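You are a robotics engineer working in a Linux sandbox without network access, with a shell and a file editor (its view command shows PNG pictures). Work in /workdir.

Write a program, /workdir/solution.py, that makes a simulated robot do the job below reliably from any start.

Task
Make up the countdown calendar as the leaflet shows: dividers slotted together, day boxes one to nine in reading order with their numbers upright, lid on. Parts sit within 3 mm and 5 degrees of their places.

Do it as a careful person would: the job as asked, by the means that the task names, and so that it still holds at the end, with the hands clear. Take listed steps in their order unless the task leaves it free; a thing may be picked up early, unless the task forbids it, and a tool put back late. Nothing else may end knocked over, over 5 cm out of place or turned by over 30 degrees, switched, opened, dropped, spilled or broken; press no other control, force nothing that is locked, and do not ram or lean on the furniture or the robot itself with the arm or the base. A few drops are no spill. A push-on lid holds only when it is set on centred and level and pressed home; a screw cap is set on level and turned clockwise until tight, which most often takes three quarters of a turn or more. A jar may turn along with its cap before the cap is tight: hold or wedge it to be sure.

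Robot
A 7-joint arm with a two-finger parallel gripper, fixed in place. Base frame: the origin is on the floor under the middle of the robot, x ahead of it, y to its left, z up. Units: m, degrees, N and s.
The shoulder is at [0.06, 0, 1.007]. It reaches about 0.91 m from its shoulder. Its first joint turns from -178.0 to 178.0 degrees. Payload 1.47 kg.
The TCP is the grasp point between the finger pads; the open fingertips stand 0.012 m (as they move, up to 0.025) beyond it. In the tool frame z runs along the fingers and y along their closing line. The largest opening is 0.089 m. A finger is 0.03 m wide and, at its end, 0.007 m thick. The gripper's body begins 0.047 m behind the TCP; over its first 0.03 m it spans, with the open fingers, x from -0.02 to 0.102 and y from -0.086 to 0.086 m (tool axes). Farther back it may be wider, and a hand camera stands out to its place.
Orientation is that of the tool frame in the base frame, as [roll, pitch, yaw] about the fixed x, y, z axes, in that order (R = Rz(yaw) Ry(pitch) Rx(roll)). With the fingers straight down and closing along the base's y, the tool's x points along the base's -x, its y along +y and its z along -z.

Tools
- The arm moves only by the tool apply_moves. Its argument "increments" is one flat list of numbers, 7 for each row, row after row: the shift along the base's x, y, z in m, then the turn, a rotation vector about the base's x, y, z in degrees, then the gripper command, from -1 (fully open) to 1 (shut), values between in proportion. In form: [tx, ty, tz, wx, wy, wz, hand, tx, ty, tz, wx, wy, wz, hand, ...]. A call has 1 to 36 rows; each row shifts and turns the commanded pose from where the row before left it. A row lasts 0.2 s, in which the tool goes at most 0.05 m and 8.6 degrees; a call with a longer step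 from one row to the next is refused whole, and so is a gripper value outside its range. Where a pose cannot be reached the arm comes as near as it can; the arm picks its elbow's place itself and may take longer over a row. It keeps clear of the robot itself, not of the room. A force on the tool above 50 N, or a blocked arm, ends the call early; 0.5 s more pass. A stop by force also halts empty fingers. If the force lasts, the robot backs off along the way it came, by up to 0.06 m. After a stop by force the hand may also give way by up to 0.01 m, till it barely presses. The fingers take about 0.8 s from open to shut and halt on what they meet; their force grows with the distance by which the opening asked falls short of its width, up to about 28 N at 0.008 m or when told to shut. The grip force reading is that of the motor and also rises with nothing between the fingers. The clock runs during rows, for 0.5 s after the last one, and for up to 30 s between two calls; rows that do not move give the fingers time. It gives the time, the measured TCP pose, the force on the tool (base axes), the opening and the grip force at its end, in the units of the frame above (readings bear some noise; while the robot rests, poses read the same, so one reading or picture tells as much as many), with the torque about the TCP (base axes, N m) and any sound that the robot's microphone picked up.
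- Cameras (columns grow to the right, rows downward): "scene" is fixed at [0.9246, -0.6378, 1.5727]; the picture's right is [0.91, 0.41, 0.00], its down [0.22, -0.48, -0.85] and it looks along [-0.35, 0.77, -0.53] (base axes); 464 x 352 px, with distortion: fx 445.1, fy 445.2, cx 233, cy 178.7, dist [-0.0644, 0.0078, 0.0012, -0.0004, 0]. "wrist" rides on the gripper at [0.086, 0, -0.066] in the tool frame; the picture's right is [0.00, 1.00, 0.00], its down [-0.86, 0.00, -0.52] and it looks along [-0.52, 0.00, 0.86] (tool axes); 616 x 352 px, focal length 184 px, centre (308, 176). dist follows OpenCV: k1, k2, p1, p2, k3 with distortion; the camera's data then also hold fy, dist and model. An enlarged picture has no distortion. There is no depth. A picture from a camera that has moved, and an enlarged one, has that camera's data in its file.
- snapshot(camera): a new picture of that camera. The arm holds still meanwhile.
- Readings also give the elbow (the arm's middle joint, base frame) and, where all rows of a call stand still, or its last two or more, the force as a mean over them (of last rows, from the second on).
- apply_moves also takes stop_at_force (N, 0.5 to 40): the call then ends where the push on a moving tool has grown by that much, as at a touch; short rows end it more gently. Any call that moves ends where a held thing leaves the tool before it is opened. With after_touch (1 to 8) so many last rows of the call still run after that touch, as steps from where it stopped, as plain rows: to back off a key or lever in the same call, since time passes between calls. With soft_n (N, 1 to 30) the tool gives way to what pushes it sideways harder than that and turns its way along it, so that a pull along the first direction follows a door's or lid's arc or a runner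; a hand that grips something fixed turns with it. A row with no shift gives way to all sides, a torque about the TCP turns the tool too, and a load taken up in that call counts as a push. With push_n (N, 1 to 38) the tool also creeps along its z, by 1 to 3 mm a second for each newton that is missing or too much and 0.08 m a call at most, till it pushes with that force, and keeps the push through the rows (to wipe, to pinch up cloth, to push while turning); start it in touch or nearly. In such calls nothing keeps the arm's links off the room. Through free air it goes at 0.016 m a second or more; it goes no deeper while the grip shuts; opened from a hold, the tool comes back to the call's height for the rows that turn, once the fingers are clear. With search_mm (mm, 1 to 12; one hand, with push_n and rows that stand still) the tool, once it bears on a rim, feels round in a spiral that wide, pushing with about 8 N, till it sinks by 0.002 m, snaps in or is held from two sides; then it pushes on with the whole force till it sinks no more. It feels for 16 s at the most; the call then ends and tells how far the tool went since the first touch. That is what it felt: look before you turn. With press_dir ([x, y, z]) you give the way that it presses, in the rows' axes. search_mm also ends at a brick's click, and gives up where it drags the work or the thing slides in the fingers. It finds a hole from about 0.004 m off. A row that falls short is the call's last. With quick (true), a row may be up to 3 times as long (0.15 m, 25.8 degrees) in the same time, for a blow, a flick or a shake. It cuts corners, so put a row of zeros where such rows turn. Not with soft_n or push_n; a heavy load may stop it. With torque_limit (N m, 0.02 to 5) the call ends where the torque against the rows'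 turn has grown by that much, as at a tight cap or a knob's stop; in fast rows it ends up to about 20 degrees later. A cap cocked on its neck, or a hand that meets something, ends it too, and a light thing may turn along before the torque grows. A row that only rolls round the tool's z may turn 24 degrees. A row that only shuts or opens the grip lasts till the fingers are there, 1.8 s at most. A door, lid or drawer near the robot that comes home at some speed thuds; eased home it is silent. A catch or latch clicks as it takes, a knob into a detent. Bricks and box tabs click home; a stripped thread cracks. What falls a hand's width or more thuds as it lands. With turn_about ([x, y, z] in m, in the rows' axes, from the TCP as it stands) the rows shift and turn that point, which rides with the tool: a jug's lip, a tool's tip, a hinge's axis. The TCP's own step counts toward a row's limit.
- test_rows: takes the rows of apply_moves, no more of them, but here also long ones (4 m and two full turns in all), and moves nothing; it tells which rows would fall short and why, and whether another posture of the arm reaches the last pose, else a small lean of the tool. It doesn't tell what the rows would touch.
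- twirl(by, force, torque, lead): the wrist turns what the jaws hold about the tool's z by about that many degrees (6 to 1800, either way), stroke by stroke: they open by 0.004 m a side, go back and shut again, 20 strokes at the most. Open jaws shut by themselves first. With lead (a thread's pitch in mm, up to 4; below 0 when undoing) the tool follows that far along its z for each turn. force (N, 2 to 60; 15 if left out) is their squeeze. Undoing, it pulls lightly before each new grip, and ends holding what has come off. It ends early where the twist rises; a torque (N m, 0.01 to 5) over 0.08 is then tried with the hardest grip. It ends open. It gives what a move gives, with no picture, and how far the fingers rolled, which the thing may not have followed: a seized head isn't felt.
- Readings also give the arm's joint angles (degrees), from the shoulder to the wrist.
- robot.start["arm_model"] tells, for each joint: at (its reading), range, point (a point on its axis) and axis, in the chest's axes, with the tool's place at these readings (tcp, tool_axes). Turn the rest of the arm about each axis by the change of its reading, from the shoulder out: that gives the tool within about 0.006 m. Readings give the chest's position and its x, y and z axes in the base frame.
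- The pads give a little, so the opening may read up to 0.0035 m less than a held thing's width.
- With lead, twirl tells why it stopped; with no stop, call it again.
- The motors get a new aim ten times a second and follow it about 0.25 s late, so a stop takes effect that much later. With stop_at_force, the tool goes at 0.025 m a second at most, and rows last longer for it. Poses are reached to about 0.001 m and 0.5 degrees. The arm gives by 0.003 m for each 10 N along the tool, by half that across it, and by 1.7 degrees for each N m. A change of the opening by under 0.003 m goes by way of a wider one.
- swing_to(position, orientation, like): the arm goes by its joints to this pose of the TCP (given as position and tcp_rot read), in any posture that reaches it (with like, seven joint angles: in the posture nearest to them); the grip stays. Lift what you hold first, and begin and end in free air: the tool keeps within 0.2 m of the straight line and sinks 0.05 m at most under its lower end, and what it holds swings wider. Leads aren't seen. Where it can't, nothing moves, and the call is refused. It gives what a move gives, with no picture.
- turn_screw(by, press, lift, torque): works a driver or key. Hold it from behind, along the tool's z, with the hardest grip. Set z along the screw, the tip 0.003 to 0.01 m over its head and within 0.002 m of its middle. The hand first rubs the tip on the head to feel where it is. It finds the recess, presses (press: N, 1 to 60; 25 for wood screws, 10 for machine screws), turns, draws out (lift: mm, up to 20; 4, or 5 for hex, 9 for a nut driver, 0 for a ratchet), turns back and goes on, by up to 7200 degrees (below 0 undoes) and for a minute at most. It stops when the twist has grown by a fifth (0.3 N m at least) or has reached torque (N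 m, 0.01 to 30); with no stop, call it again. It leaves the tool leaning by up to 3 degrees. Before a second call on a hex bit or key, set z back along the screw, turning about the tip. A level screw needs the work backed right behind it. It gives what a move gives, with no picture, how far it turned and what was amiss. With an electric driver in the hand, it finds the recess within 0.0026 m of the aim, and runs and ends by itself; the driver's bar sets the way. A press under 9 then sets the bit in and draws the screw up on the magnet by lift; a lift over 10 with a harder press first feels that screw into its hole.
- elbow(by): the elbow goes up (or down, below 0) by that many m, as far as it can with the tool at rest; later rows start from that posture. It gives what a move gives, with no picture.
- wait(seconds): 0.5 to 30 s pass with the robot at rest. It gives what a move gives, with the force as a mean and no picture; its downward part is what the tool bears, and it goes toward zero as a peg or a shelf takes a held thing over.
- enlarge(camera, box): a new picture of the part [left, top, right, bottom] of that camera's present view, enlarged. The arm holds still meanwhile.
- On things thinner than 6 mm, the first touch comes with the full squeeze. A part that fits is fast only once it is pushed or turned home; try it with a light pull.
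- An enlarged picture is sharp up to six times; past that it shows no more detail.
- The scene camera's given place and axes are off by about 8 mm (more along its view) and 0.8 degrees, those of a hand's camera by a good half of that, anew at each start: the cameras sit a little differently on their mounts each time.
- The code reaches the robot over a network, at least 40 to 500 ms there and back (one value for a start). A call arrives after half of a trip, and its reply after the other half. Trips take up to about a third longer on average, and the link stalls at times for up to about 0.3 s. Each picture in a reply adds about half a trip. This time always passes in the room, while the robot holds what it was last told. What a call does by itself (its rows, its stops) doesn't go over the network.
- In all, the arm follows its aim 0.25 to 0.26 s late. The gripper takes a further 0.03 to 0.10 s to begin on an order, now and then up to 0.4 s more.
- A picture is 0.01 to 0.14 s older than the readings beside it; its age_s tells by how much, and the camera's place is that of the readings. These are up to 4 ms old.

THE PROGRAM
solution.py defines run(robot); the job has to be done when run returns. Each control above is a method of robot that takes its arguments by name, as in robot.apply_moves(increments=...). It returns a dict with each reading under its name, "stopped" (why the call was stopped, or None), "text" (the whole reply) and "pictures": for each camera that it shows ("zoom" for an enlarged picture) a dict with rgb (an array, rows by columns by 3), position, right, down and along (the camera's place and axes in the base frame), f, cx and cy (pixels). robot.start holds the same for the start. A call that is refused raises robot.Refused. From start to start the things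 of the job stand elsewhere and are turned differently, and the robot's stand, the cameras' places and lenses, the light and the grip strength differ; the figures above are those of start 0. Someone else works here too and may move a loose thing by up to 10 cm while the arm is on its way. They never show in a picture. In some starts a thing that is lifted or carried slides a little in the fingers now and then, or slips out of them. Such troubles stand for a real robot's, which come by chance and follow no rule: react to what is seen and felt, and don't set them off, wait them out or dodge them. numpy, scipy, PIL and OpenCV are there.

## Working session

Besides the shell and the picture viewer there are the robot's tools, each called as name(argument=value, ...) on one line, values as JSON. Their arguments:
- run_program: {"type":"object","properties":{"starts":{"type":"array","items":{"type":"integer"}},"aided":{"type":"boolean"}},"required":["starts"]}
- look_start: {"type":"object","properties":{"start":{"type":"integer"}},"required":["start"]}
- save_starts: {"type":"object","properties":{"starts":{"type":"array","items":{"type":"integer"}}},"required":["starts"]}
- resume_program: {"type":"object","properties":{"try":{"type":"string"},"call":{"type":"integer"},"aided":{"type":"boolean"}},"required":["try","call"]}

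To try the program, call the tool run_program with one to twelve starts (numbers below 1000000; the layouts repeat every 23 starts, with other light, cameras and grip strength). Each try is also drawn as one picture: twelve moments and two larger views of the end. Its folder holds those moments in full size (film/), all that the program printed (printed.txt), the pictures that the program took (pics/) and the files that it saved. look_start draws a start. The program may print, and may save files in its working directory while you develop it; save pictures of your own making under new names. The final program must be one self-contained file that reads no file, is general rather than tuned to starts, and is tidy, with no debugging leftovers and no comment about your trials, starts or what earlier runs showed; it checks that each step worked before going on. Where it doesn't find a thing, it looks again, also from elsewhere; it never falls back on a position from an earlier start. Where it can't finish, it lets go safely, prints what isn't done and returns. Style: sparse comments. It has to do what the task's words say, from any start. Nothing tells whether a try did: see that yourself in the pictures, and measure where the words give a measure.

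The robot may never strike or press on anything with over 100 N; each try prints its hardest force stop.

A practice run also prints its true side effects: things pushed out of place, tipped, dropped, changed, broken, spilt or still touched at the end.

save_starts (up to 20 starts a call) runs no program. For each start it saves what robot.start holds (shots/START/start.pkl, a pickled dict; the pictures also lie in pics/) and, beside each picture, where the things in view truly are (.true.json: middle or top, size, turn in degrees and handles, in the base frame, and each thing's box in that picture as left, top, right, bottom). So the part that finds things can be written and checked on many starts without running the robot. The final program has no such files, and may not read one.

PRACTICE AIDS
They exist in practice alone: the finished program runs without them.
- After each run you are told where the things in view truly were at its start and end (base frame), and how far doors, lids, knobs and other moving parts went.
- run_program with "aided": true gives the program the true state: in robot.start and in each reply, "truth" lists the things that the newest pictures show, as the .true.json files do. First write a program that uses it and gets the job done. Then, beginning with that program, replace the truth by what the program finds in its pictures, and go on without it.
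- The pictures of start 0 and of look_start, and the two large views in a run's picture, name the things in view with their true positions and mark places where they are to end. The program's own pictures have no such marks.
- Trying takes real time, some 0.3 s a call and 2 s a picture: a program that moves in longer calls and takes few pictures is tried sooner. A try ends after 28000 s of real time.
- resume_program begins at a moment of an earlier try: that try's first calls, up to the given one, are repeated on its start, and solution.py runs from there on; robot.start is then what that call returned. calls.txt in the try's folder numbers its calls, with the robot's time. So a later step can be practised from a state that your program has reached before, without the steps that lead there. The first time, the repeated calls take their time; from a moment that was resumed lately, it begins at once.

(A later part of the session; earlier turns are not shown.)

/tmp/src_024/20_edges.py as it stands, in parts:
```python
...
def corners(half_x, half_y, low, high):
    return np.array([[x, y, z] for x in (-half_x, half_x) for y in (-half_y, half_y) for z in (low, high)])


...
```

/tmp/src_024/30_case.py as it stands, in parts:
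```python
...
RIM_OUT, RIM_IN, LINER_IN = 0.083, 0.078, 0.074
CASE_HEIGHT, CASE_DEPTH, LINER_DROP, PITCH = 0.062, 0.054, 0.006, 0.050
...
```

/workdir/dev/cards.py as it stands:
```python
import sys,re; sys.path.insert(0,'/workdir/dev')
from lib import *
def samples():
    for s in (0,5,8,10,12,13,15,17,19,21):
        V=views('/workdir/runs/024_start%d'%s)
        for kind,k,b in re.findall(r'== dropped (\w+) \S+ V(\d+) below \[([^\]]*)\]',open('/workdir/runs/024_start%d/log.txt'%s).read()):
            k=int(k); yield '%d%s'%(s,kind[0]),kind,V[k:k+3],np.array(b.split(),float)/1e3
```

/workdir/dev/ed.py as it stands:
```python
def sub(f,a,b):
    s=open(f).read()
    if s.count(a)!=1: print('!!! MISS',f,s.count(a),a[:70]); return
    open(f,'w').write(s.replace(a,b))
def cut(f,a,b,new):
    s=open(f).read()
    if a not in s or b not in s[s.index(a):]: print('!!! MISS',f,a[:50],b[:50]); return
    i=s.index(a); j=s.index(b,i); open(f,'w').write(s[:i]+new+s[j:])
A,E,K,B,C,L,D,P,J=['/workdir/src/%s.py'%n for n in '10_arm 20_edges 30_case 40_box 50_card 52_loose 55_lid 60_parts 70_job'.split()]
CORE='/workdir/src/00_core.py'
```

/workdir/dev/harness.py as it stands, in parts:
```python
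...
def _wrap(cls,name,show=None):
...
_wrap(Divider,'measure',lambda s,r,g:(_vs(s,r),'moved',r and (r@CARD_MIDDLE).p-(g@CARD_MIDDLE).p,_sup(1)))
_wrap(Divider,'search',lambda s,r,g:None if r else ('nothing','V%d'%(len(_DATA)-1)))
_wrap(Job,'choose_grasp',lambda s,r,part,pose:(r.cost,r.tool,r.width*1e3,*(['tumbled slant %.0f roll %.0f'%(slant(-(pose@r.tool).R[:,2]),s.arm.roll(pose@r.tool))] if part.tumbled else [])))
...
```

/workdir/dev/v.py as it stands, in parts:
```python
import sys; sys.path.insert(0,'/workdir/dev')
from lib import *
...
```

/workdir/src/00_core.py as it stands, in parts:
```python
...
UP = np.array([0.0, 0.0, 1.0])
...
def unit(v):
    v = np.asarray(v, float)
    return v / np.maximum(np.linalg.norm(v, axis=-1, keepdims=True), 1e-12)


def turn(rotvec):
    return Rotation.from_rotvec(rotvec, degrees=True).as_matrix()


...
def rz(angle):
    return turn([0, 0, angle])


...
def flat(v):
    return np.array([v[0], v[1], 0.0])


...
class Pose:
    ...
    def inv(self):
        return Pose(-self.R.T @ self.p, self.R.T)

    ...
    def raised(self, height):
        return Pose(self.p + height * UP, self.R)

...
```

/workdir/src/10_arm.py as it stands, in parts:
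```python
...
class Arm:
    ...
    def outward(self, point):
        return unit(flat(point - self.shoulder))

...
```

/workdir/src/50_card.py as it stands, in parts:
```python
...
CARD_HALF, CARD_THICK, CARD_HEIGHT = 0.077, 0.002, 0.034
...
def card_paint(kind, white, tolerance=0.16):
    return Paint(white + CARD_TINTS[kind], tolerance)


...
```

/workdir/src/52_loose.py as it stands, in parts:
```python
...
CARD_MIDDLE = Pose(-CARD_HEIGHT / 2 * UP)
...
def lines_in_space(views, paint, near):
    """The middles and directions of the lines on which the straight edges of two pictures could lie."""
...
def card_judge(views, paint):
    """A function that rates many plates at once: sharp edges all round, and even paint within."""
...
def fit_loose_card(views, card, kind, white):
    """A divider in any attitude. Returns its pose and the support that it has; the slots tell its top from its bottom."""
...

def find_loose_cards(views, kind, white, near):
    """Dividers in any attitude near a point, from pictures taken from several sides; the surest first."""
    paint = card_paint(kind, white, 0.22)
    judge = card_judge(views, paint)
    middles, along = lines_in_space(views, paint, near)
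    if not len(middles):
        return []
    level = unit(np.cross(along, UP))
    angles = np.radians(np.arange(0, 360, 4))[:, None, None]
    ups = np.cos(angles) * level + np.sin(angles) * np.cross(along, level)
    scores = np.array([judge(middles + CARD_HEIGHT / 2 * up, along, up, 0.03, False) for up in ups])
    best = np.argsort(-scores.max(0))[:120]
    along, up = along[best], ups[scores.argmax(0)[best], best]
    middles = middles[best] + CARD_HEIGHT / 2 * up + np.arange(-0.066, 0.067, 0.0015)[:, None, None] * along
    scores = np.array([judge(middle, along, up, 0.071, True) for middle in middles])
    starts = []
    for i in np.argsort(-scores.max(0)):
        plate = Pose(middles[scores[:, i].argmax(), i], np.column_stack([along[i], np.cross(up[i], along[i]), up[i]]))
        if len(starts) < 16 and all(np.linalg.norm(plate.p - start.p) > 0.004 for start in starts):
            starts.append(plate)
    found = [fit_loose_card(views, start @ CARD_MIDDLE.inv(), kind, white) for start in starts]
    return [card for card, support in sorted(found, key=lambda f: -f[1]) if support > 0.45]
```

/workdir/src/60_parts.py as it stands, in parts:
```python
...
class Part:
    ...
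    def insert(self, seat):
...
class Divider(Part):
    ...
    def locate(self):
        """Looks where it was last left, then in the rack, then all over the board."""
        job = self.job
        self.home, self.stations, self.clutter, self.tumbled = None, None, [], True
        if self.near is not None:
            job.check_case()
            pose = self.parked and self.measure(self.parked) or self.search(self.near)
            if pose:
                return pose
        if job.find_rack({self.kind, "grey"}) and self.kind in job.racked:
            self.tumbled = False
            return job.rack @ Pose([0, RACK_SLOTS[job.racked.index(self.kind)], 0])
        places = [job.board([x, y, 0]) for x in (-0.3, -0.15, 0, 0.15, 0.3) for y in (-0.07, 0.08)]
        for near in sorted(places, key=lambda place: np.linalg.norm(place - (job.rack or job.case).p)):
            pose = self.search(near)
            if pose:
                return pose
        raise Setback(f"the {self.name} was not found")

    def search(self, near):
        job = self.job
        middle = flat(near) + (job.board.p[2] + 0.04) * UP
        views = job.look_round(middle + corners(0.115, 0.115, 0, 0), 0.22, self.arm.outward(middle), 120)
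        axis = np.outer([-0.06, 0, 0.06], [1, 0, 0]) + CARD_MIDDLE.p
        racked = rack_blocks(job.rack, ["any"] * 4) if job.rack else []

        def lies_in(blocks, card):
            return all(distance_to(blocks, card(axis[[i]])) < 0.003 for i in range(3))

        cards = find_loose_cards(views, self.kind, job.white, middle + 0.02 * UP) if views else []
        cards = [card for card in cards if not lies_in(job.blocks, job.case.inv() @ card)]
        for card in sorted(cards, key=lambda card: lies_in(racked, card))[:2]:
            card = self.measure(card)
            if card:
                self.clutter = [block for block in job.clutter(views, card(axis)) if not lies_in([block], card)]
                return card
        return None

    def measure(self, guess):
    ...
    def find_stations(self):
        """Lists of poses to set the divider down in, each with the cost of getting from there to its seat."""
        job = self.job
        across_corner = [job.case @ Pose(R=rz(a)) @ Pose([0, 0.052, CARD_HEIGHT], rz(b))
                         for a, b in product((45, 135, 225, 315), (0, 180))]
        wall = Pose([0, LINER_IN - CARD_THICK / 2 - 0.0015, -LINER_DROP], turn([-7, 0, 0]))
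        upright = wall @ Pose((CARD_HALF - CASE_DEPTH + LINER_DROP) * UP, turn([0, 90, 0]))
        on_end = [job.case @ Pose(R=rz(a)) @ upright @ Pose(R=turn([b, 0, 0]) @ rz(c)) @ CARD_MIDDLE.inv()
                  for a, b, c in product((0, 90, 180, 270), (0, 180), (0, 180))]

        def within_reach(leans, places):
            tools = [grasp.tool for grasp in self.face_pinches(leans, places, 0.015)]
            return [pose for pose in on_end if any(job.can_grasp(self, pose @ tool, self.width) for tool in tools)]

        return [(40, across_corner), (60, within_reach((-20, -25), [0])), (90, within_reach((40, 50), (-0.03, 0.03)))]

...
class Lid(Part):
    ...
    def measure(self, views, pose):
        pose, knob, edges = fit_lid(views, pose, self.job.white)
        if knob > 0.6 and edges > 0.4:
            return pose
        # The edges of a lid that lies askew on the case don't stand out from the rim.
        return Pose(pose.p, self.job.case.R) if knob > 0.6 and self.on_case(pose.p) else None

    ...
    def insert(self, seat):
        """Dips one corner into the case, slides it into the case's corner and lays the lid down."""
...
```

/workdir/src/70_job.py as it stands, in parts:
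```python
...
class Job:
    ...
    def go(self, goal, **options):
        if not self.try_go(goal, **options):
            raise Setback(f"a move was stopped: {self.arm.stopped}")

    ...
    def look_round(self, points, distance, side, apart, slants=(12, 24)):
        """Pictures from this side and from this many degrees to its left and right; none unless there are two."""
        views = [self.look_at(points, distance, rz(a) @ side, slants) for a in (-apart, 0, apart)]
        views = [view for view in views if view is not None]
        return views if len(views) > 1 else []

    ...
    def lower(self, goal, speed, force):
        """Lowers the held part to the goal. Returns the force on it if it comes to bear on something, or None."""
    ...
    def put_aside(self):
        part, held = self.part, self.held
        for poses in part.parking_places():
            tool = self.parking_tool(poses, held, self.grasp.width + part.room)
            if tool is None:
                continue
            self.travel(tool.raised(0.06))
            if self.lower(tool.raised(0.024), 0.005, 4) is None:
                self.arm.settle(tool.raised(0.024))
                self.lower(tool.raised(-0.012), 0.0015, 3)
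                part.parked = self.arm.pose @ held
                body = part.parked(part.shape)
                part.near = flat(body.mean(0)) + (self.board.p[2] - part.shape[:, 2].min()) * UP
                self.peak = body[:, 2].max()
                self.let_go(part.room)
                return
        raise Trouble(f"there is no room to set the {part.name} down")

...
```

resume_program(try="025_start12", call=183, aided=true)

```text
start 12: the program crashed; ended at 352 s after 1 calls; force stops 0; side effects: none; picture: runs/026_start12/film.png
truly, at the start (base frame, m): calendar case middle [0.364, 0.466, 0.779], turned 142.0 degrees; divider middle [0.258, 0.661, 0.771], turned -45.0 degrees; divider middle [0.315, 0.718, 0.771], turned -45.0 degrees; divider middle [0.23, 0.633, 0.771], turned -45.0 degrees; divider middle [0.286, 0.689, 0.771], turned -45.0 degrees; day box middle [0.467, 0.247, 0.77], turned -38.0 degrees; day box middle [0.016, 0.647, 0.77], turned 134.0 degrees; day box middle [0.431, 0.318, 0.77], turned 81.0 degrees; day box middle [0.183, 0.479, 0.77], turned -164.0 degrees; day box middle [0.612, 0.369, 0.77], turned -141.0 degrees; day box middle [0.478, 0.638, 0.767], turned -118.0 degrees; day box middle [0.083, 0.549, 0.77], turned 18.0 degrees; day box middle [0.607, 0.473, 0.77], turned -46.0 degrees; day box middle [0.11, 0.655, 0.77], turned -90.0 degrees; calendar lid middle [0.653, 0.242, 0.76], turned -134.0 degrees; card stand middle [0.272, 0.675, 0.758], turned -45.0 degrees
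truly, at the end (base frame, m): calendar case middle [0.364, 0.466, 0.779], turned 141.0 degrees; divider middle [0.269, 0.568, 0.761], turned 22.0 degrees; divider middle [0.379, 0.486, 0.773], turned -39.0 degrees; divider middle [0.38, 0.465, 0.785], turned -125.0 degrees; divider middle [0.288, 0.691, 0.771], turned -45.0 degrees; day box middle [0.467, 0.247, 0.77], turned -38.0 degrees; day box middle [0.016, 0.647, 0.77], turned 134.0 degrees; day box middle [0.431, 0.318, 0.77], turned 81.0 degrees; day box middle [0.183, 0.479, 0.77], turned -164.0 degrees; day box middle [0.612, 0.369, 0.77], turned -141.0 degrees; day box middle [0.478, 0.638, 0.767], turned -118.0 degrees; day box middle [0.083, 0.549, 0.77], turned 18.0 degrees; day box middle [0.607, 0.473, 0.77], turned -46.0 degrees; day box middle [0.11, 0.655, 0.77], turned -90.0 degrees; calendar lid middle [0.653, 0.242, 0.76], turned -134.0 degrees; project board middle [0.378, 0.477, 0.744], turned -45.0 degrees
Traceback (most recent call last):
  File "solution.py", line 2184, in run
    show('held')
    ~~~~^^^^^^^^
  File "solution.py", line 2181, in show
    print(tag,'t %.1f'%T['clock'],[(np.round(np.array(t['centre'])*1e3,1).tolist()) for t in T['truth'] if t['name']=='divider' and t['centre'][2]>0.785],np.round(T['contact_force'],1))
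                       ~^^^^^^^^^
KeyError: 'clock'
```

```bash
cd /workdir; cat > /tmp/e.py <<'EOF'
import sys; sys.path.insert(0,'/workdir/dev')
from ed import *
s=open(L).read(); i=s.index('def find_loose_cards')
s=s[:i]+'''def plates_on_lines(judge, middles, along, rolls):
    """The few likeliest plates that have a long edge on one of the lines and are rolled about it by one of the angles."""
    level = unit(np.cross(along, UP))
    angles = np.radians(rolls)[:, None, None]
    ups = np.cos(angles) * level + np.sin(angles) * np.cross(along, level)
    scores = np.array([judge(middles + CARD_HEIGHT / 2 * up, along, up, 0.03, False) for up in ups])
    best = np.argsort(-scores.max(0))[:60]
    along, up = along[best], ups[scores.argmax(0)[best], best]
    middles = middles[best] + CARD_HEIGHT / 2 * up + np.arange(-0.066, 0.067, 0.0015)[:, None, None] * along
    scores = np.array([judge(middle, along, up, 0.071, True) for middle in middles])
    plates = []
    for i in np.argsort(-scores.max(0)):
        plate = Pose(middles[scores[:, i].argmax(), i], np.column_stack([along[i], np.cross(up[i], along[i]), up[i]]))
        if all(np.linalg.norm(plate.p - other.p) > 0.004 for other in plates):
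            plates.append(plate)
    return plates[:5]


def find_loose_cards(views, kind, white, near):
    """Dividers in any attitude near a point, from pictures taken from several sides; the surest first."""
    paint = card_paint(kind, white, 0.22)
    judge = card_judge(views, paint)
    middles, along = lines_in_space(views, paint, near)
    sectors = [(-25, 25), (25, 155), (155, 205), (205, 335)] if len(middles) else []
    found = [fit_loose_card(views, plate @ CARD_MIDDLE.inv(), kind, white)
             for sector in sectors for plate in plates_on_lines(judge, middles, along, np.arange(*sector, 4))]
    return [card for card, support in sorted(found, key=lambda f: -f[1]) if support > 0.5]
'''
open(L,'w').write(s)
sub(P,'wall = Pose([0, LINER_IN - CARD_THICK / 2 - 0.0015, -LINER_DROP], turn([-7, 0, 0]))','wall = Pose([0, LINER_IN, -LINER_DROP], turn([-5.5, 0, 0]))')
sub(J,'''                self.lower(tool.raised(-0.012), 0.0015, 3)
''','''                self.lower(tool.raised(-0.012), 0.0015, 3)
                self.go(self.arm.aim.raised(0.0007), rest=1)
''')
sub(P,'''            pose = self.parked and self.measure(self.parked) or self.search(self.near)
''','''            pose = self.parked and self.measure(self.parked) or self.search(self.near) or self.search(self.near, 60, 36)
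''')
sub(P,'''    def search(self, near):
        job = self.job
        middle = flat(near) + (job.board.p[2] + 0.04) * UP
        views = job.look_round(middle + corners(0.115, 0.115, 0, 0), 0.22, self.arm.outward(middle), 120)
''','''    def search(self, near, bearing=0, askew=24):
        job = self.job
        middle = flat(near) + (job.board.p[2] + 0.04) * UP
        side = rz(bearing) @ self.arm.outward(middle)
        views = job.look_round(middle + corners(0.115, 0.115, 0, 0), 0.22, side, 120, (askew - 12, askew))
''')
sub('/workdir/dev/harness.py',"_wrap(Divider,'search',lambda s,r,g:","_wrap(Divider,'search',lambda s,r,*g:")
EOF
python /tmp/e.py; python dev/t_loose.py | cut -c1-100
```

```text
0g 9.1s 0.80 e1.1 t81/81 | 0.80 e1.1 t81/81 | 0.37 e150.4 t100/81 | 0.37 e137.4 t80/81 | 0.35 e188.0
5g 8.7s 0.83 e0.2 t90/90 | 0.83 e0.2 t90/90 | 0.65 e4.1 t107/90 | 0.55 e102.0 t8/90 | 0.55 e103.6 t1
5b 9.8s 0.79 e1.1 t87/87 | 0.79 e1.1 t87/87 | 0.47 e6.8 t60/87 | 0.35 e18.8 t30/87 | 0.35 e40.1 t150
8g 11.9s 0.69 e1.5 t88/86 | 0.69 e1.5 t88/86 | 0.53 e1.5 t0/0 | 0.49 e3.0 t2/0 | 0.43 e108.0 t35/0
8b 5.8s 0.54 e1.1 t1/0 | 0.54 e1.9 t3/0 | 0.52 e3.3 t3/0 | 0.51 e3.3 t3/0 | 0.51 e1.9 t4/0
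10g 7.9s 0.85 e1.1 t90/90 | 0.85 e1.1 t90/90 | 0.62 e3.8 t111/90 | 0.50 e7.1 t58/90 | 0.48 e91.8 t12
10b 5.7s 0.75 e1.1 t7/7 | 0.75 e1.1 t7/7 | 0.75 e1.1 t7/7 | 0.47 e228.0 t106/90 | 0.43 e12.3 t22/7
12g 9.3s 0.82 e0.9 t89/90 | 0.82 e0.9 t89/90 | 0.47 e17.4 t29/90 | 0.47 e18.9 t159/90 | 0.44 e96.9 t
12b 5.9s 0.81 e0.7 t91/91 | 0.81 e0.7 t91/91 | 0.50 e7.1 t68/91 | 0.43 e5.4 t113/91 | 0.37 e184.7 t8
13b 7.4s 0.77 e0.4 t97/97 | 0.77 e0.4 t97/97 | 0.39 e10.7 t128/97 | 0.31 e21.6 t26/97 | 0.29 e44.5 t
13g 8.2s 0.71 e1.2 t90/90 | 0.71 e1.2 t90/90 | 0.49 e7.1 t66/90 | 0.40 e20.6 t8/90 | 0.39 e84.6 t94/
15g 8.1s 0.71 e0.8 t90/90 | 0.71 e0.8 t90/90 | 0.59 e7.7 t66/90 | 0.59 e9.4 t65/90 | 0.40 e53.9 t178
15b 6.2s 0.71 e0.9 t36/36 | 0.71 e0.9 t36/36 | 0.71 e0.9 t36/36 | 0.67 e93.8 t111/36 | 0.58 e1.3 t35
17g 5.1s 0.83 e0.9 t87/88 | 0.83 e0.9 t87/88 | 0.83 e0.9 t87/88 | 0.51 e53.2 t93/0 | 0.50 e54.0 t87/
17b 6.0s 0.82 e0.8 t90/90 | 0.82 e0.8 t90/90 | 0.48 e11.4 t45/90 | 0.42 e133.9 t85/90 | 0.38 e81.0 t
19g 5.7s 0.80 e0.7 t90/90 | 0.80 e0.7 t90/90 | 0.41 e13.4 t94/90 | 0.40 e12.1 t93/90 | 0.39 e108.8 t
19b 5.6s 0.82 e0.5 t66/66 | 0.82 e0.5 t66/66 | 0.82 e0.5 t66/66 | 0.40 e11.9 t138/66 | 0.40 e29.9 t1
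21g 8.5s 0.79 e1.0 t91/92 | 0.75 e1.3 t91/92 | 0.75 e1.3 t91/92 | 0.73 e0.5 t90/92 | 0.47 e7.9 t114/
21b 9.1s 0.82 e0.6 t0/0 | 0.62 e2.7 t3/0 | 0.57 e1.6 t3/0 | 0.52 e3.2 t3/0 | 0.40 e64.7 t81/0
x1 7.9s 0.79 e0.4 t15/15 | 0.79 e0.4 t15/15 | 0.79 e0.4 t15/15 | 0.47 e1.4 t4/0 | 0.40 e37.9 t1/0
x2 10.6s 0.83 e1.0 t1/0 | 0.50 e7.0 t24/0 | 0.47 e21.0 t157/0 | 0.47 e19.1 t156/0 | 0.44 e7.9 t160/0
x3 8.2s 0.76 e0.1 t15/15 | 0.76 e0.1 t15/15 | 0.76 e0.1 t15/15 | 0.76 e0.1 t15/15 | 0.60 e2.8 t15/15
```

```bash
cd /workdir && ls && wc -l src/*.py && cat dev/build.sh && cat dev/harness.py && cat dev/x_card.py && cat dev/lg.sh
```

```text
dev
pics
runs
shots
solution.py
src
start0
   133 src/00_core.py
   235 src/10_arm.py
   174 src/20_edges.py
   127 src/30_case.py
   212 src/40_box.py
   128 src/50_card.py
   137 src/52_loose.py
    96 src/55_lid.py
   451 src/60_parts.py
   489 src/70_job.py
  2182 total
cd /workdir; cat src/*.py dev/harness.py $1 > solution.py; python3 -c "import ast;ast.parse(open('/workdir/solution.py').read())"


import pickle,time,traceback
_DATA=[];_OUT=None;_CTX=['start'];_JOB=[None];_TRUTH=[None]
def _f(x):
    if isinstance(x,Pose): return 'P(%.1f %.1f %.1f y%.1f t%.1f)'%(*x.p*1e3,x.yaw if x.R[2,2]>0 else hand_angles(x)[0],min(x.tilt,180-x.tilt))
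    if isinstance(x,np.ndarray): return '['+' '.join('%.1f'%v for v in x.ravel()[:8]*1e3)+']'
    if isinstance(x,(float,np.floating)): return '%.3g'%x
    if isinstance(x,(tuple,list)): return '('+' '.join(_f(v) for v in x)+')'
    if isinstance(x,View): return 'V%d'%getattr(x,'n',-1)
    if isinstance(x,Part): return x.name
    return str(x)
def _log(*a): print(*[_f(x) for x in a],file=_OUT,flush=True)
def _near(p,name):
    T=[t for t in (_TRUTH[0] or []) if t['name'].split()[-1]==name]
    if not T: return None
    return min(T,key=lambda t:np.linalg.norm(np.array(t['centre'])-p))
def _vs(part,pose):
    if pose is None or not _TRUTH[0]: return ''
    name,dz,per={'Divider':('divider',-.017,180),'DayBox':('box',-.0098,360),'Lid':('lid',.0095,90)}[type(part).__name__]
    c=pose([0,0,dz]); t=_near(c,name)
    return 'no truth' if t is None else 'ERR %s yaw %.1f tilt %.1f/%s'%(_f(c-np.array(t['centre'])),wrap(pose.yaw-t['yaw'],per),pose.tilt,t['tilt'])
def _wrap(cls,name,show=None):
    f=getattr(cls,name)
    def g(self,*a,**k):
        _CTX.append(name); t0=time.process_time()
        try: r=f(self,*a,**k)
        except Exception as e:
            if not getattr(e,'seen',0): _log(' '*len(_CTX)+name,'RAISED',repr(e)[:200]); e.seen=1
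            raise
        finally: _CTX.pop()
        if show:
            s=show(self,r,*a)
            if s is not None: _log(' '*len(_CTX)+name,*s,*(['cpu%.0f'%(time.process_time()-t0)] if time.process_time()-t0>8 else []))
        return r
    setattr(cls,name,g)
class _Spy:
    def __init__(s,r): s._r=r; s.start=r.start; s.n=0; s.Refused=r.Refused
    def __getattr__(s,n):
        f=getattr(s._r,n)
        def g(**k):
            r=f(**k); s.n+=1
            if r.get('truth') is not None and n in('snapshot','enlarge'): _TRUTH[0]=r['truth']
            st=r.get('stopped')
            if st and 'changed by as much' not in st: _log('   !!',s.n,st[:200],'open',r.get('opening'))
            for line in r['text'].split('\n'):
                if any(w in line for w in('sound','heard','click','thud','crack')): _log('   ~~',s.n,line[:150])
            return r
        return g
_look=Arm.look
def _look2(self,*a,**k):
    v=_look(self,*a,**k); v.n=len(_DATA); j=_JOB[0]
    ok,buf=cv2.imencode('.png',v.rgb.astype(np.uint8))
    _DATA.append(dict(tag='/'.join(_CTX[1:]),png=buf,f=v.f[0],cx=v.centre[0]+.5,cy=v.centre[1]+.5,position=v.told.p,right=v.told.R[:,0],down=v.told.R[:,1],along=v.told.R[:,2],cam=(v.cam.p,v.cam.R),truth=_TRUTH[0],tool=(v.tool.p,v.tool.R),opening=v.opening,
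        info=dict(call=self.robot.n,part=_PART[0],white=j.white,case=j.case and (j.case.p,j.case.R),board=j.board and (j.board.p,j.board.R),held=j.held and (j.held.p,j.held.R))))
    return v
Arm.look=_look2
_PART=[None];_GO_ON=True
_inst=Job.install
def _inst2(self,part,*a):
    _PART[0]=part.name; _log('==',part.name,'call',self.robot.n,'view',len(_DATA),'t',self.arm.reading['clock'])
    r=_inst(self,part,*a)
    if not r: _log('XX FAILED',part.name)
    return r
Job.install=_inst2
_SUP=[]
_fp=fit_pose
def fit_pose(*a,**k):
    r=_fp(*a,**k); _SUP.append(r[1]); return r
def _sup(n): return 'sup '+' '.join('%.2f'%s for s in _SUP[-n:])+' V%d'%(len(_DATA)-1)
_ls=label_share
def label_share(*a):
    r=_ls(*a); _log('  label',r); return r
_wrap(Job,'calibrate',lambda s,r:(s.case,'mount',s.arm.mount.p,'white',s.white,'board',s.board))
_wrap(Job,'find_label',lambda s,r:(s.case,))
_wrap(Job,'find_case',lambda s,r:(s.case,))
_wrap(Job,'look_over',lambda s,r:('V%d'%(len(_DATA)-1),))
_wrap(Job,'find_rack',lambda s,r,e:(r,''.join((k or '-')[0] for k in s.racked)))
_wrap(Divider,'measure',lambda s,r,g:(_vs(s,r),'moved',r and (r@CARD_MIDDLE).p-(g@CARD_MIDDLE).p,_sup(1)))
_wrap(Divider,'search',lambda s,r,*g:None if r else ('nothing','V%d'%(len(_DATA)-1)))
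_wrap(Job,'choose_grasp',lambda s,r,part,pose:(r.cost,r.tool,r.width*1e3,*(['tumbled slant %.0f roll %.0f'%(slant(-(pose@r.tool).R[:,2]),s.arm.roll(pose@r.tool))] if part.tumbled else [])))
_wrap(Job,'pick',lambda s,r,part:(s.held.inv(),'open',s.arm.opening*1e3))
_wrap(Job,'sight')
_wrap(Job,'put_aside',lambda s,r:('done',s.case.inv()@s.part.parked,'slant %.0f'%slant(-s.arm.aim.R[:,2]),'j7',s.arm.reading['joint angles'][6],'model',s.arm.roll(s.arm.aim)))
_wrap(Part,'caught_side',lambda s,r,*a:(r/1e3,))
_wrap(Job,'lower',lambda s,r,goal,*a:None if r is None or s.held is None else ('bears: part',s.case.inv()@s.arm.pose@s.held,'F',r/1e3))
_wrap(Job,'lies_flush',lambda s,r,top,*a:(r,'%.1f'%((s.arm.aim.p[2]-0.02-fingertip(0)-top.p[2])*1e3)))
_wrap(Job,'unwind',lambda s,r,*a:('UNWOUND',s.arm.reading['joint angles']))
_wrap(Part,'thread',lambda s,r,seat:('in' if r is None else 'CAUGHT','off seat',(s.job.case@seat).inv()@s.arm.pose@s.job.held))
_wrap(Lid,'insert',lambda s,r,seat:('in' if r else 'CAUGHT','off seat',(s.job.case@seat).inv()@s.arm.pose@s.job.held))
_wrap(DayBox,'in_hand',lambda s,r,held,*a:(None,_sup(1)) if r is None else ('change',r.p-held.p,rotvec(r.R@held.R.T)/1e3,_vs(s,s.arm.pose@r),_sup(2)))
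_mv=Arm.move
def _mv2(self,*a,**k):
    r=_mv(self,*a,**k)
    if self.stopped==self.FELL_SHORT: _log('   !! short',self.robot.n,'/'.join(_CTX[1:]),self.pose,a[0] if a else None,self.reading['joint angles'])
    return r
Arm.move=_mv2
for _c in (Divider,DayBox,Lid):
    _wrap(_c,'locate',lambda s,r:(r,_vs(s,r),_sup(1)))
    _wrap(_c,'confirm',lambda s,r,p:(r,_vs(s,r),_sup(2)))
    _wrap(_c,'seated',lambda s,r,seat:(r,_vs(s,seat),_sup(1)))
_init=Job.__init__
def _init2(self,robot): _JOB[0]=self; _init(self,robot)
Job.__init__=_init2
_run=run
def run(robot):
    global _OUT
    _OUT=open('log.txt','w'); t0=time.time()
    try: _run(_Spy(robot))
    except Exception: _log(traceback.format_exc()); raise
    finally:
        _log('END calls',_JOB[0].robot.n,'views',len(_DATA),'cpu',time.process_time())
        pickle.dump(_DATA,open('views.pkl','wb'))


_DROPS=(0,2)
def _drop(job,part,frac):
    arm=job.arm
    job.pick(part)
    seat=job.seat_for(part,job.held)
    hover=(job.case@seat@job.held.inv()).raised(part.hover-seat.p[2]-part.shape[:,2].min())
    h=max(hover.p[2],job.clear_height([arm.aim,hover]))
    job.go(arm.aim.raised(h-arm.aim.p[2]),speed=0.02)
    path=arm.path_to(hover.raised(h-hover.p[2]),0.03,6.0)
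    k=int(round(frac*(len(path)-1))); path=path[:k+4]+[path[:k+4][-1]]*3
    rows=[[*step(a,b),1.0 if i<k else grip_for(0.008)] for i,(a,b) in enumerate(pairs(path))]
    arm.take(job.robot.apply_moves(increments=np.ravel(rows[-36:]).tolist())); arm.aim=arm.pose; arm.grip=grip_for(0.008)
    arm.opening=0
    try: job.check_hold()
    except Setback: pass
_pk=Job.pick
def _pk2(self,part):
    _pk(self,part)
    if part.tumbled:
        self.go(None,rest=2); self.arm.look(); _log('  in hand',_vs(part,self.arm.pose@self.held),'V%d'%(len(_DATA)-1))
Job.pick=_pk2
def run(robot):
    global _OUT
    _OUT=open('log.txt','w'); robot=_Spy(robot)
    try:
        job=Job(robot); job.prepare(); arm=job.arm
        rng=np.random.default_rng(int(abs(robot.start['position'][0])*1e4)+_SEED)
        for i,part in enumerate([Divider(job,kind,side) for kind in ('brown','grey') for side in (1,-1)]):
            _PART[0]=part.name
            if i>max(_DROPS): break
            if i in _DROPS:
                frac=rng.uniform(0.1,1)
                try: _drop(job,part,frac); _log('== dropped','%.2f'%frac)
                except Setback as e: _log('setback',e)
            ok=job.install(part); print(part.name,ok)
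            if not ok: break
        job.withdraw()
    except Exception: _log(traceback.format_exc()); raise
    finally: pickle.dump(_DATA,open('views.pkl','wb'))
_SEED=0
# lg.sh run part-regex : log sections, without repeats
awk -v pat="$2" '/^==/{on=($0~pat)} on' runs/$1/log.txt | grep -v -e 'RAISED Setback(.no ' -e 'look_over' | awk '!(/find_rack/ && seen[$NF $(NF-1) $(NF-2) $(NF-3)]++)' | sed 's/P(/(/; s/^ *//' | cut -c1-${3:-130}
```

```bash
cd /workdir && cat src/00_core.py src/10_arm.py
```

```text
"""Countdown calendar: slot the dividers into the case, fill it with the day boxes, put the lid on."""
from collections import namedtuple
from itertools import combinations, product

import cv2
import numpy as np
from scipy.spatial.transform import Rotation

UP = np.array([0.0, 0.0, 1.0])
DOWN = np.diag([-1.0, 1.0, -1.0])


class Trouble(Exception):
    pass


def unit(v):
    v = np.asarray(v, float)
    return v / np.maximum(np.linalg.norm(v, axis=-1, keepdims=True), 1e-12)


def turn(rotvec):
    return Rotation.from_rotvec(rotvec, degrees=True).as_matrix()


def rotvec(R):
    return Rotation.from_matrix(R).as_rotvec(degrees=True)


def rz(angle):
    return turn([0, 0, angle])


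def wrap(angle, period=360.0):
    return (angle + period / 2) % period - period / 2


def heading(v):
    return np.degrees(np.arctan2(v[1], v[0]))


def flat(v):
    return np.array([v[0], v[1], 0.0])


def slant(axis):
    """The angle between a unit vector and the vertical."""
    return np.degrees(np.arccos(np.clip(axis[2], -1, 1)))


def lean_of(axis):
    """The rotation vector that takes the vertical to this axis."""
    side = np.cross(UP, axis)
    return unit(side) * np.degrees(np.arctan2(np.linalg.norm(side), axis[2]))


class Pose:
    def __init__(self, p=(0, 0, 0), R=np.eye(3)):
        self.p, self.R = np.array(p, float), np.array(R, float)

    def __call__(self, points):
        return np.asarray(points, float) @ self.R.T + self.p

    def __matmul__(self, other):
        return Pose(self(other.p), self.R @ other.R)

    def inv(self):
        return Pose(-self.R.T @ self.p, self.R.T)

    def moved(self, shift=(0, 0, 0), spin=(0, 0, 0)):
        return Pose(self.p + shift, turn(spin) @ self.R)

    def raised(self, height):
        return Pose(self.p + height * UP, self.R)

    @property
    def tilt(self):
        return slant(self.R[:, 2])

    @property
    def yaw(self):
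        return heading((turn(-lean_of(self.R[:, 2])) @ self.R)[:, 0])


def hand_pose(p, yaw, lean=(0, 0, 0)):
    """Fingers down, the camera looking along yaw, then the whole hand leant over."""
    return Pose(p, turn(lean) @ rz(yaw) @ DOWN)


def hand_angles(pose):
    lean = lean_of(-pose.R[:, 2])
    return heading((turn(-lean) @ pose.R @ DOWN)[:, 0]), lean


class View:
    """A picture and the pose of the camera that took it."""

    def __init__(self, picture, tool=None):
        self.rgb = np.asarray(picture["rgb"]).astype(np.float32)
        self.size = np.array(self.rgb.shape[1::-1])
        self.f = np.array([picture["f"], picture.get("fy", picture["f"])])
        self.centre = np.array([picture["cx"], picture["cy"]]) - 0.5
        self.dist = picture.get("dist")
        axes = np.column_stack([picture[k] for k in ("right", "down", "along")])
        self.told = Pose(picture["position"], Rotation.from_matrix(axes).as_matrix())
        self.cam, self.tool = self.told, tool

    def project(self, points):
        q = (np.asarray(points, float) - self.cam.p) @ self.cam.R
        xy = q[..., :2] / np.maximum(q[..., 2:], 1e-4)
        if self.dist is not None:
            r2 = np.minimum((xy ** 2).sum(-1, keepdims=True), 1.5)
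            xy = xy * (1 + self.dist[0] * r2 + self.dist[1] * r2 ** 2)
        return xy * self.f + self.centre

    def inside(self, uv, margin=2):
        return ((uv >= margin) & (uv <= self.size - 1 - margin)).all(-1)

    def sample(self, uv, image=None):
        image = self.rgb if image is None else image
        maps = np.clip(uv, -9, 9999).astype(np.float32).reshape(-1, 2)
        n = len(maps)
        maps = np.vstack([maps, np.zeros((-n % 512 + 512, 2), np.float32)]).reshape(-1, 512, 2)
        out = cv2.remap(image, maps, None, cv2.INTER_LINEAR, borderMode=cv2.BORDER_REPLICATE)
        return out.reshape(-1, *image.shape[2:])[:n].reshape(*uv.shape[:-1], *image.shape[2:])

    def pixel_size(self, point):
        return float((point - self.cam.p) @ self.cam.R[:, 2] / self.f[0])

    def on_plane(self, uv, z):
        uv = np.asarray(uv, float)
        rays = np.concatenate([(uv - self.centre) / self.f, np.ones((*uv.shape[:-1], 1))], -1) @ self.cam.R.T
        return self.cam.p + rays * ((z - self.cam.p[2]) / rays[..., 2:])


FULL_OPENING = 0.089
SHUT = 1.0


def grip_for(opening):
    return float(np.clip(1 - 2 * opening / FULL_OPENING, -1, 1))


def fingertip(opening):
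    """How far the fingertips stand beyond the TCP."""
    return 0.0255 - 0.0135 * (opening / FULL_OPENING) ** 2.2


def hand_blocks(opening):
    """One half of the gripper as blocks in the tool frame: fingertip, finger, linkage and body."""
    half, tip = opening / 2, fingertip(opening)
    return np.array([((-0.015, half, tip - 0.034), (0.015, half + 0.007, tip)),
                     ((-0.015, half, tip - 0.060), (0.015, half + 0.014, tip - 0.018)),
                     ((-0.017, 0.0, -0.08), (0.017, half + 0.028, tip - 0.041)),
                     ((-0.023, 0.0, -0.15), (0.023, 0.088, -0.041))])


def hand_points(opening):
    """Points all over the gripper and its camera, in the tool frame."""
    housings = [((0.0, 0.0, -0.10), (0.104, 0.05, -0.047)), ((-0.055, 0.0, -0.25), (0.055, 0.055, -0.085))]
    points = []
    for (low, high), n in zip([*hand_blocks(opening), *housings], (5, 4, 4, 4, 4, 3)):
        points.append(np.stack(np.meshgrid(*np.linspace(low, high, n).T), -1).reshape(-1, 3))
    points = np.vstack(points)
    return np.vstack([points, points * [1, -1, 1]])


HAND = hand_points(0.02)


def hidden_by_hand(view, points):
    """Which of these points the fingers or the gripper's body may hide."""
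    eye = view.tool.inv()(view.cam.p)
    rays = view.tool.inv()(points) - eye
    rays = np.where(np.abs(rays) < 1e-9, 1e-9, rays)
    hidden = np.zeros(len(rays), bool)
    for block in hand_blocks(view.opening) + np.outer([-1, 1], [0.002, 0.0013, 0.001]):
        for side in (1, -1):
            t = (block * [1, side, 1] - eye)[:, None] / rays
            enter, leave = t.min(0).max(1), t.max(0).min(1)
            hidden |= (enter < leave) & (enter < 1) & (leave > 0)
    return hidden


def step(a, b):
    """The shift and the turn from one pose to another."""
    return np.r_[b.p - a.p, rotvec(b.R @ a.R.T)]


def pairs(items):
    return zip(items, items[1:])


class Arm:
    """Keeps the commanded pose and turns pose goals into rows."""
    UPPER_ARM, FOREARM, FOREARM_SKEW, WRIST_BACK, WRIST_SIDE = 0.2977, 0.3511, 0.2225, 0.247, 0.076
    STRETCH, ROLL_LIMIT = 0.641, 158.0
    FELL_SHORT = "the arm fell short"

    def __init__(self, robot):
        self.robot = robot
        model = robot.start["arm_model"]
        self.shoulder = np.array(robot.start["chest position"]) + model["point"][1]
        self.take(robot.start)
        self.aim = self.pose
        self.grip = grip_for(self.opening)
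        told = View(robot.start["pictures"]["wrist"]).told
        self.told_mount = self.pose.inv() @ told
        self.mount = self.told_mount
        self.wide = robot.start["pictures"]["wrist"]
        self.trespass = lambda pose: 0.0

    def take(self, reading):
        self.reading = reading
        self.pose = Pose(reading["position"], Rotation.from_euler("xyz", reading["tcp_rot"], degrees=True).as_matrix())
        self.opening = reading["opening"]
        self.stopped = reading["stopped"]
        return reading

    def posture(self, pose):
        """With the elbow up: the distance from shoulder to wrist, the wrist's bend and the last joint's angle."""
        z = pose.R[:, 2]
        flange = pose.p - self.WRIST_BACK * z - self.shoulder
        forearm = unit(flat(flange)) - 0.5 * UP
        for _ in range(4):
            side = unit(forearm - (forearm @ z) * z)
            wrist = flange - self.WRIST_SIDE * side
            stretch = np.linalg.norm(wrist)
            cosine = (self.FOREARM ** 2 + stretch ** 2 - self.UPPER_ARM ** 2) / (2 * self.FOREARM * stretch)
            pitch = np.arcsin(wrist[2] / stretch) - np.arccos(min(cosine, 1)) - self.FOREARM_SKEW
            forearm = unit(flat(wrist)) * np.cos(pitch) + UP * np.sin(pitch)
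        return stretch, np.degrees(np.arccos(forearm @ z)), -heading(pose.R.T @ side)

    def roll(self, pose):
        return self.posture(pose)[2]

    @property
    def present_roll(self):
        joint = self.reading["joint angles"][6]
        return joint + wrap(self.roll(self.aim) - joint)

    def reaches(self, pose, roll_limit=ROLL_LIMIT):
        stretch, bend, roll = self.posture(pose)
        return 0.21 <= stretch <= self.STRETCH and bend >= 22 and abs(roll) <= roll_limit

    def outward(self, point):
        return unit(flat(point - self.shoulder))

    def viewpoint(self, points, eyes, lowest):
        """A pose within reach and above lowest([pose]) that shows the points from one of the eyes, given with costs."""
        middle = points.mean(0)
        out, now = self.outward(middle), self.present_roll
        options = []
        for roll in range(-150, 151, 30):
            for lean in (-15, 0, 12, 24, 36, 48):
                R = hand_pose(middle, heading(out) - 180 - roll, -lean * np.cross(UP, out)).R
                for cost, eye in eyes:
                    askew = np.degrees(np.arccos(unit(middle - eye) @ R @ unit([-0.25, 0, 1])))
                    cost = cost + 0.4 * askew + 0.3 * abs(lean) + 0.04 * abs(roll - now)
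                    options.append((cost, Pose(eye - R @ self.mount.p, R)))
        frame = View(self.wide)
        frame.opening = self.opening
        for _, pose in sorted(options, key=lambda option: option[0]):
            frame.tool, frame.cam = pose, pose @ self.mount
            if pose.p[2] >= lowest([pose]) and self.reaches(pose) and frame.inside(frame.project(points), 4).all():
                if not hidden_by_hand(frame, points).any() and not self.trespass(pose):
                    return pose
        return None

    def path_to(self, goal, speed, spin):
        """Poses from the aim to the goal, bowed to stay within reach and turning the way that the last joint allows."""
        (yaw, lean), (last_yaw, last_lean) = hand_angles(self.aim), hand_angles(goal)
        start, end = self.aim.p - self.shoulder, goal.p - self.shoulder
        swing = wrap(heading(end) - heading(start))
        rough = swing - (self.roll(goal) - self.present_roll) if abs(self.roll(goal)) < self.ROLL_LIMIT + 10 else 0
        change = rough + wrap(last_yaw - yaw - rough)
        # A lean that is the same at both ends turns with the hand, so that what it holds stays level.
        carry = change if np.linalg.norm(rz(change) @ lean - last_lean) < 6 else swing

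        def poses(steps, bulge):
            path = []
            for t in np.arange(steps + 1) / steps:
                p = start + t * (end - start) + bulge * np.sin(np.pi * t) * unit(unit(flat(start)) + unit(flat(end)))
                ahead = wrap(heading(p) - heading(start) - t * swing)
                path.append(hand_pose(self.shoulder + p, yaw + t * change + ahead,
                                      rz(t * carry + ahead) @ (lean + t * (rz(-carry) @ last_lean - lean))))
            return path

        def faults(bulge):
            return sum(100 * self.trespass(pose) + (not self.reaches(pose, 180)) for pose in poses(12, bulge))

        far = np.linalg.norm(flat(end - start)) > 0.05 or abs(change) > 20
        bulge = min((0, -0.03, 0.03, -0.06, 0.06, -0.1, 0.1, -0.15, 0.15, 0.22, 0.3), key=faults) if far else 0
        longest = np.linalg.norm([step(a, b).reshape(2, 3) for a, b in pairs(poses(12, bulge))], axis=2).max(0)
        rows = 12 * max(longest / [speed, spin])
        return poses(max(int(np.ceil(rows)), 1), bulge)

    def move(self, goal=None, speed=0.045, spin=8.0, grip=None, rest=0, **options):
        """Returns False if the move was stopped or fell short."""
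        if grip is not None:
            self.grip = grip
        poses = [self.aim] if goal is None else self.path_to(goal, speed, spin)
        poses += [poses[-1]] * rest
        rows = [[*step(a, b), self.grip] for a, b in pairs(poses)]
        for i in range(0, len(rows), 36):
            self.take(self.robot.apply_moves(increments=np.ravel(rows[i:i + 36]).tolist(), **options))
            self.aim = poses[min(i + 36, len(rows))]
            if not self.stopped and not self.is_at(self.aim, 0.012, 4):
                self.stopped = self.FELL_SHORT
            if self.stopped:
                self.aim = self.pose
                return False
        return True

    def is_at(self, goal, distance, angle):
        error = step(self.pose, goal)
        return np.linalg.norm(error[:3]) < distance and np.linalg.norm(error[3:]) < angle

    def swing(self, goal):
        """Goes to the goal by the joints, and arrives with the elbow up."""
        like = [heading(goal.p - self.shoulder), 0, 0, 105, 0, 75, self.roll(goal)]
        angles = Rotation.from_matrix(goal.R).as_euler("xyz", degrees=True)
        self.take(self.robot.swing_to(position=goal.p.tolist(), orientation=angles.tolist(), like=list(map(float, like))))
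        self.aim = self.pose

    def raise_elbow(self):
        wrist = self.pose.p - self.WRIST_BACK * self.pose.R[:, 2]
        if abs((self.reading["elbow"] - self.shoulder) @ np.cross(UP, self.outward(wrist))) > 0.07:
            self.take(self.robot.elbow(by=0.3))

    def settle(self, goal, tolerance=0.0007, **options):
        """Goes to the goal, then takes out what the readings show to be left."""
        arrived = self.move(goal, rest=1, **options)
        for _ in range(2):
            error, askew = self.pose.p - goal.p, rotvec(self.pose.R @ goal.R.T)
            if not arrived or (np.abs(error).max() < tolerance and np.abs(askew).max() < 0.35):
                break
            self.aim = goal.moved(0.75 * error, 0.75 * askew)
            arrived = self.move(goal, rest=1, **options)
        return arrived

    def torque(self):
        return np.mean([self.take(self.robot.wait(seconds=0.5))["ft_torque"] for _ in range(3)], 0)

    def set_grip(self, grip):
        self.move(grip=grip, rest=1)

    def view(self, picture):
        view = View(picture)
        view.tool = Pose(self.pose.p, view.told.R @ self.told_mount.R.T)
        view.cam = view.tool @ self.mount
        view.opening = self.opening
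        return view

    def look(self, points=None, margin=6):
        """A picture of the hand camera, enlarged round the points if there are any."""
        if points is not None:
            frame = View(self.wide)
            frame.cam = self.pose @ self.mount
            uv = frame.project(points)
            low, high = np.clip(uv.min(0) - margin, 0, frame.size), np.clip(uv.max(0) + margin, 0, frame.size)
            scale = max(((high - low) / frame.size).max(), 1 / 6)
            if scale < 0.85:
                half = frame.size * scale / 2
                middle = np.clip((low + high) / 2, half, frame.size - half)
                box = [int(round(x)) for x in (*(middle - half), *(middle + half))]
                return self.view(self.robot.enlarge(camera="wrist", box=box)["pictures"]["zoom"])
        return self.view(self.robot.snapshot(camera="wrist")["pictures"]["wrist"])
```

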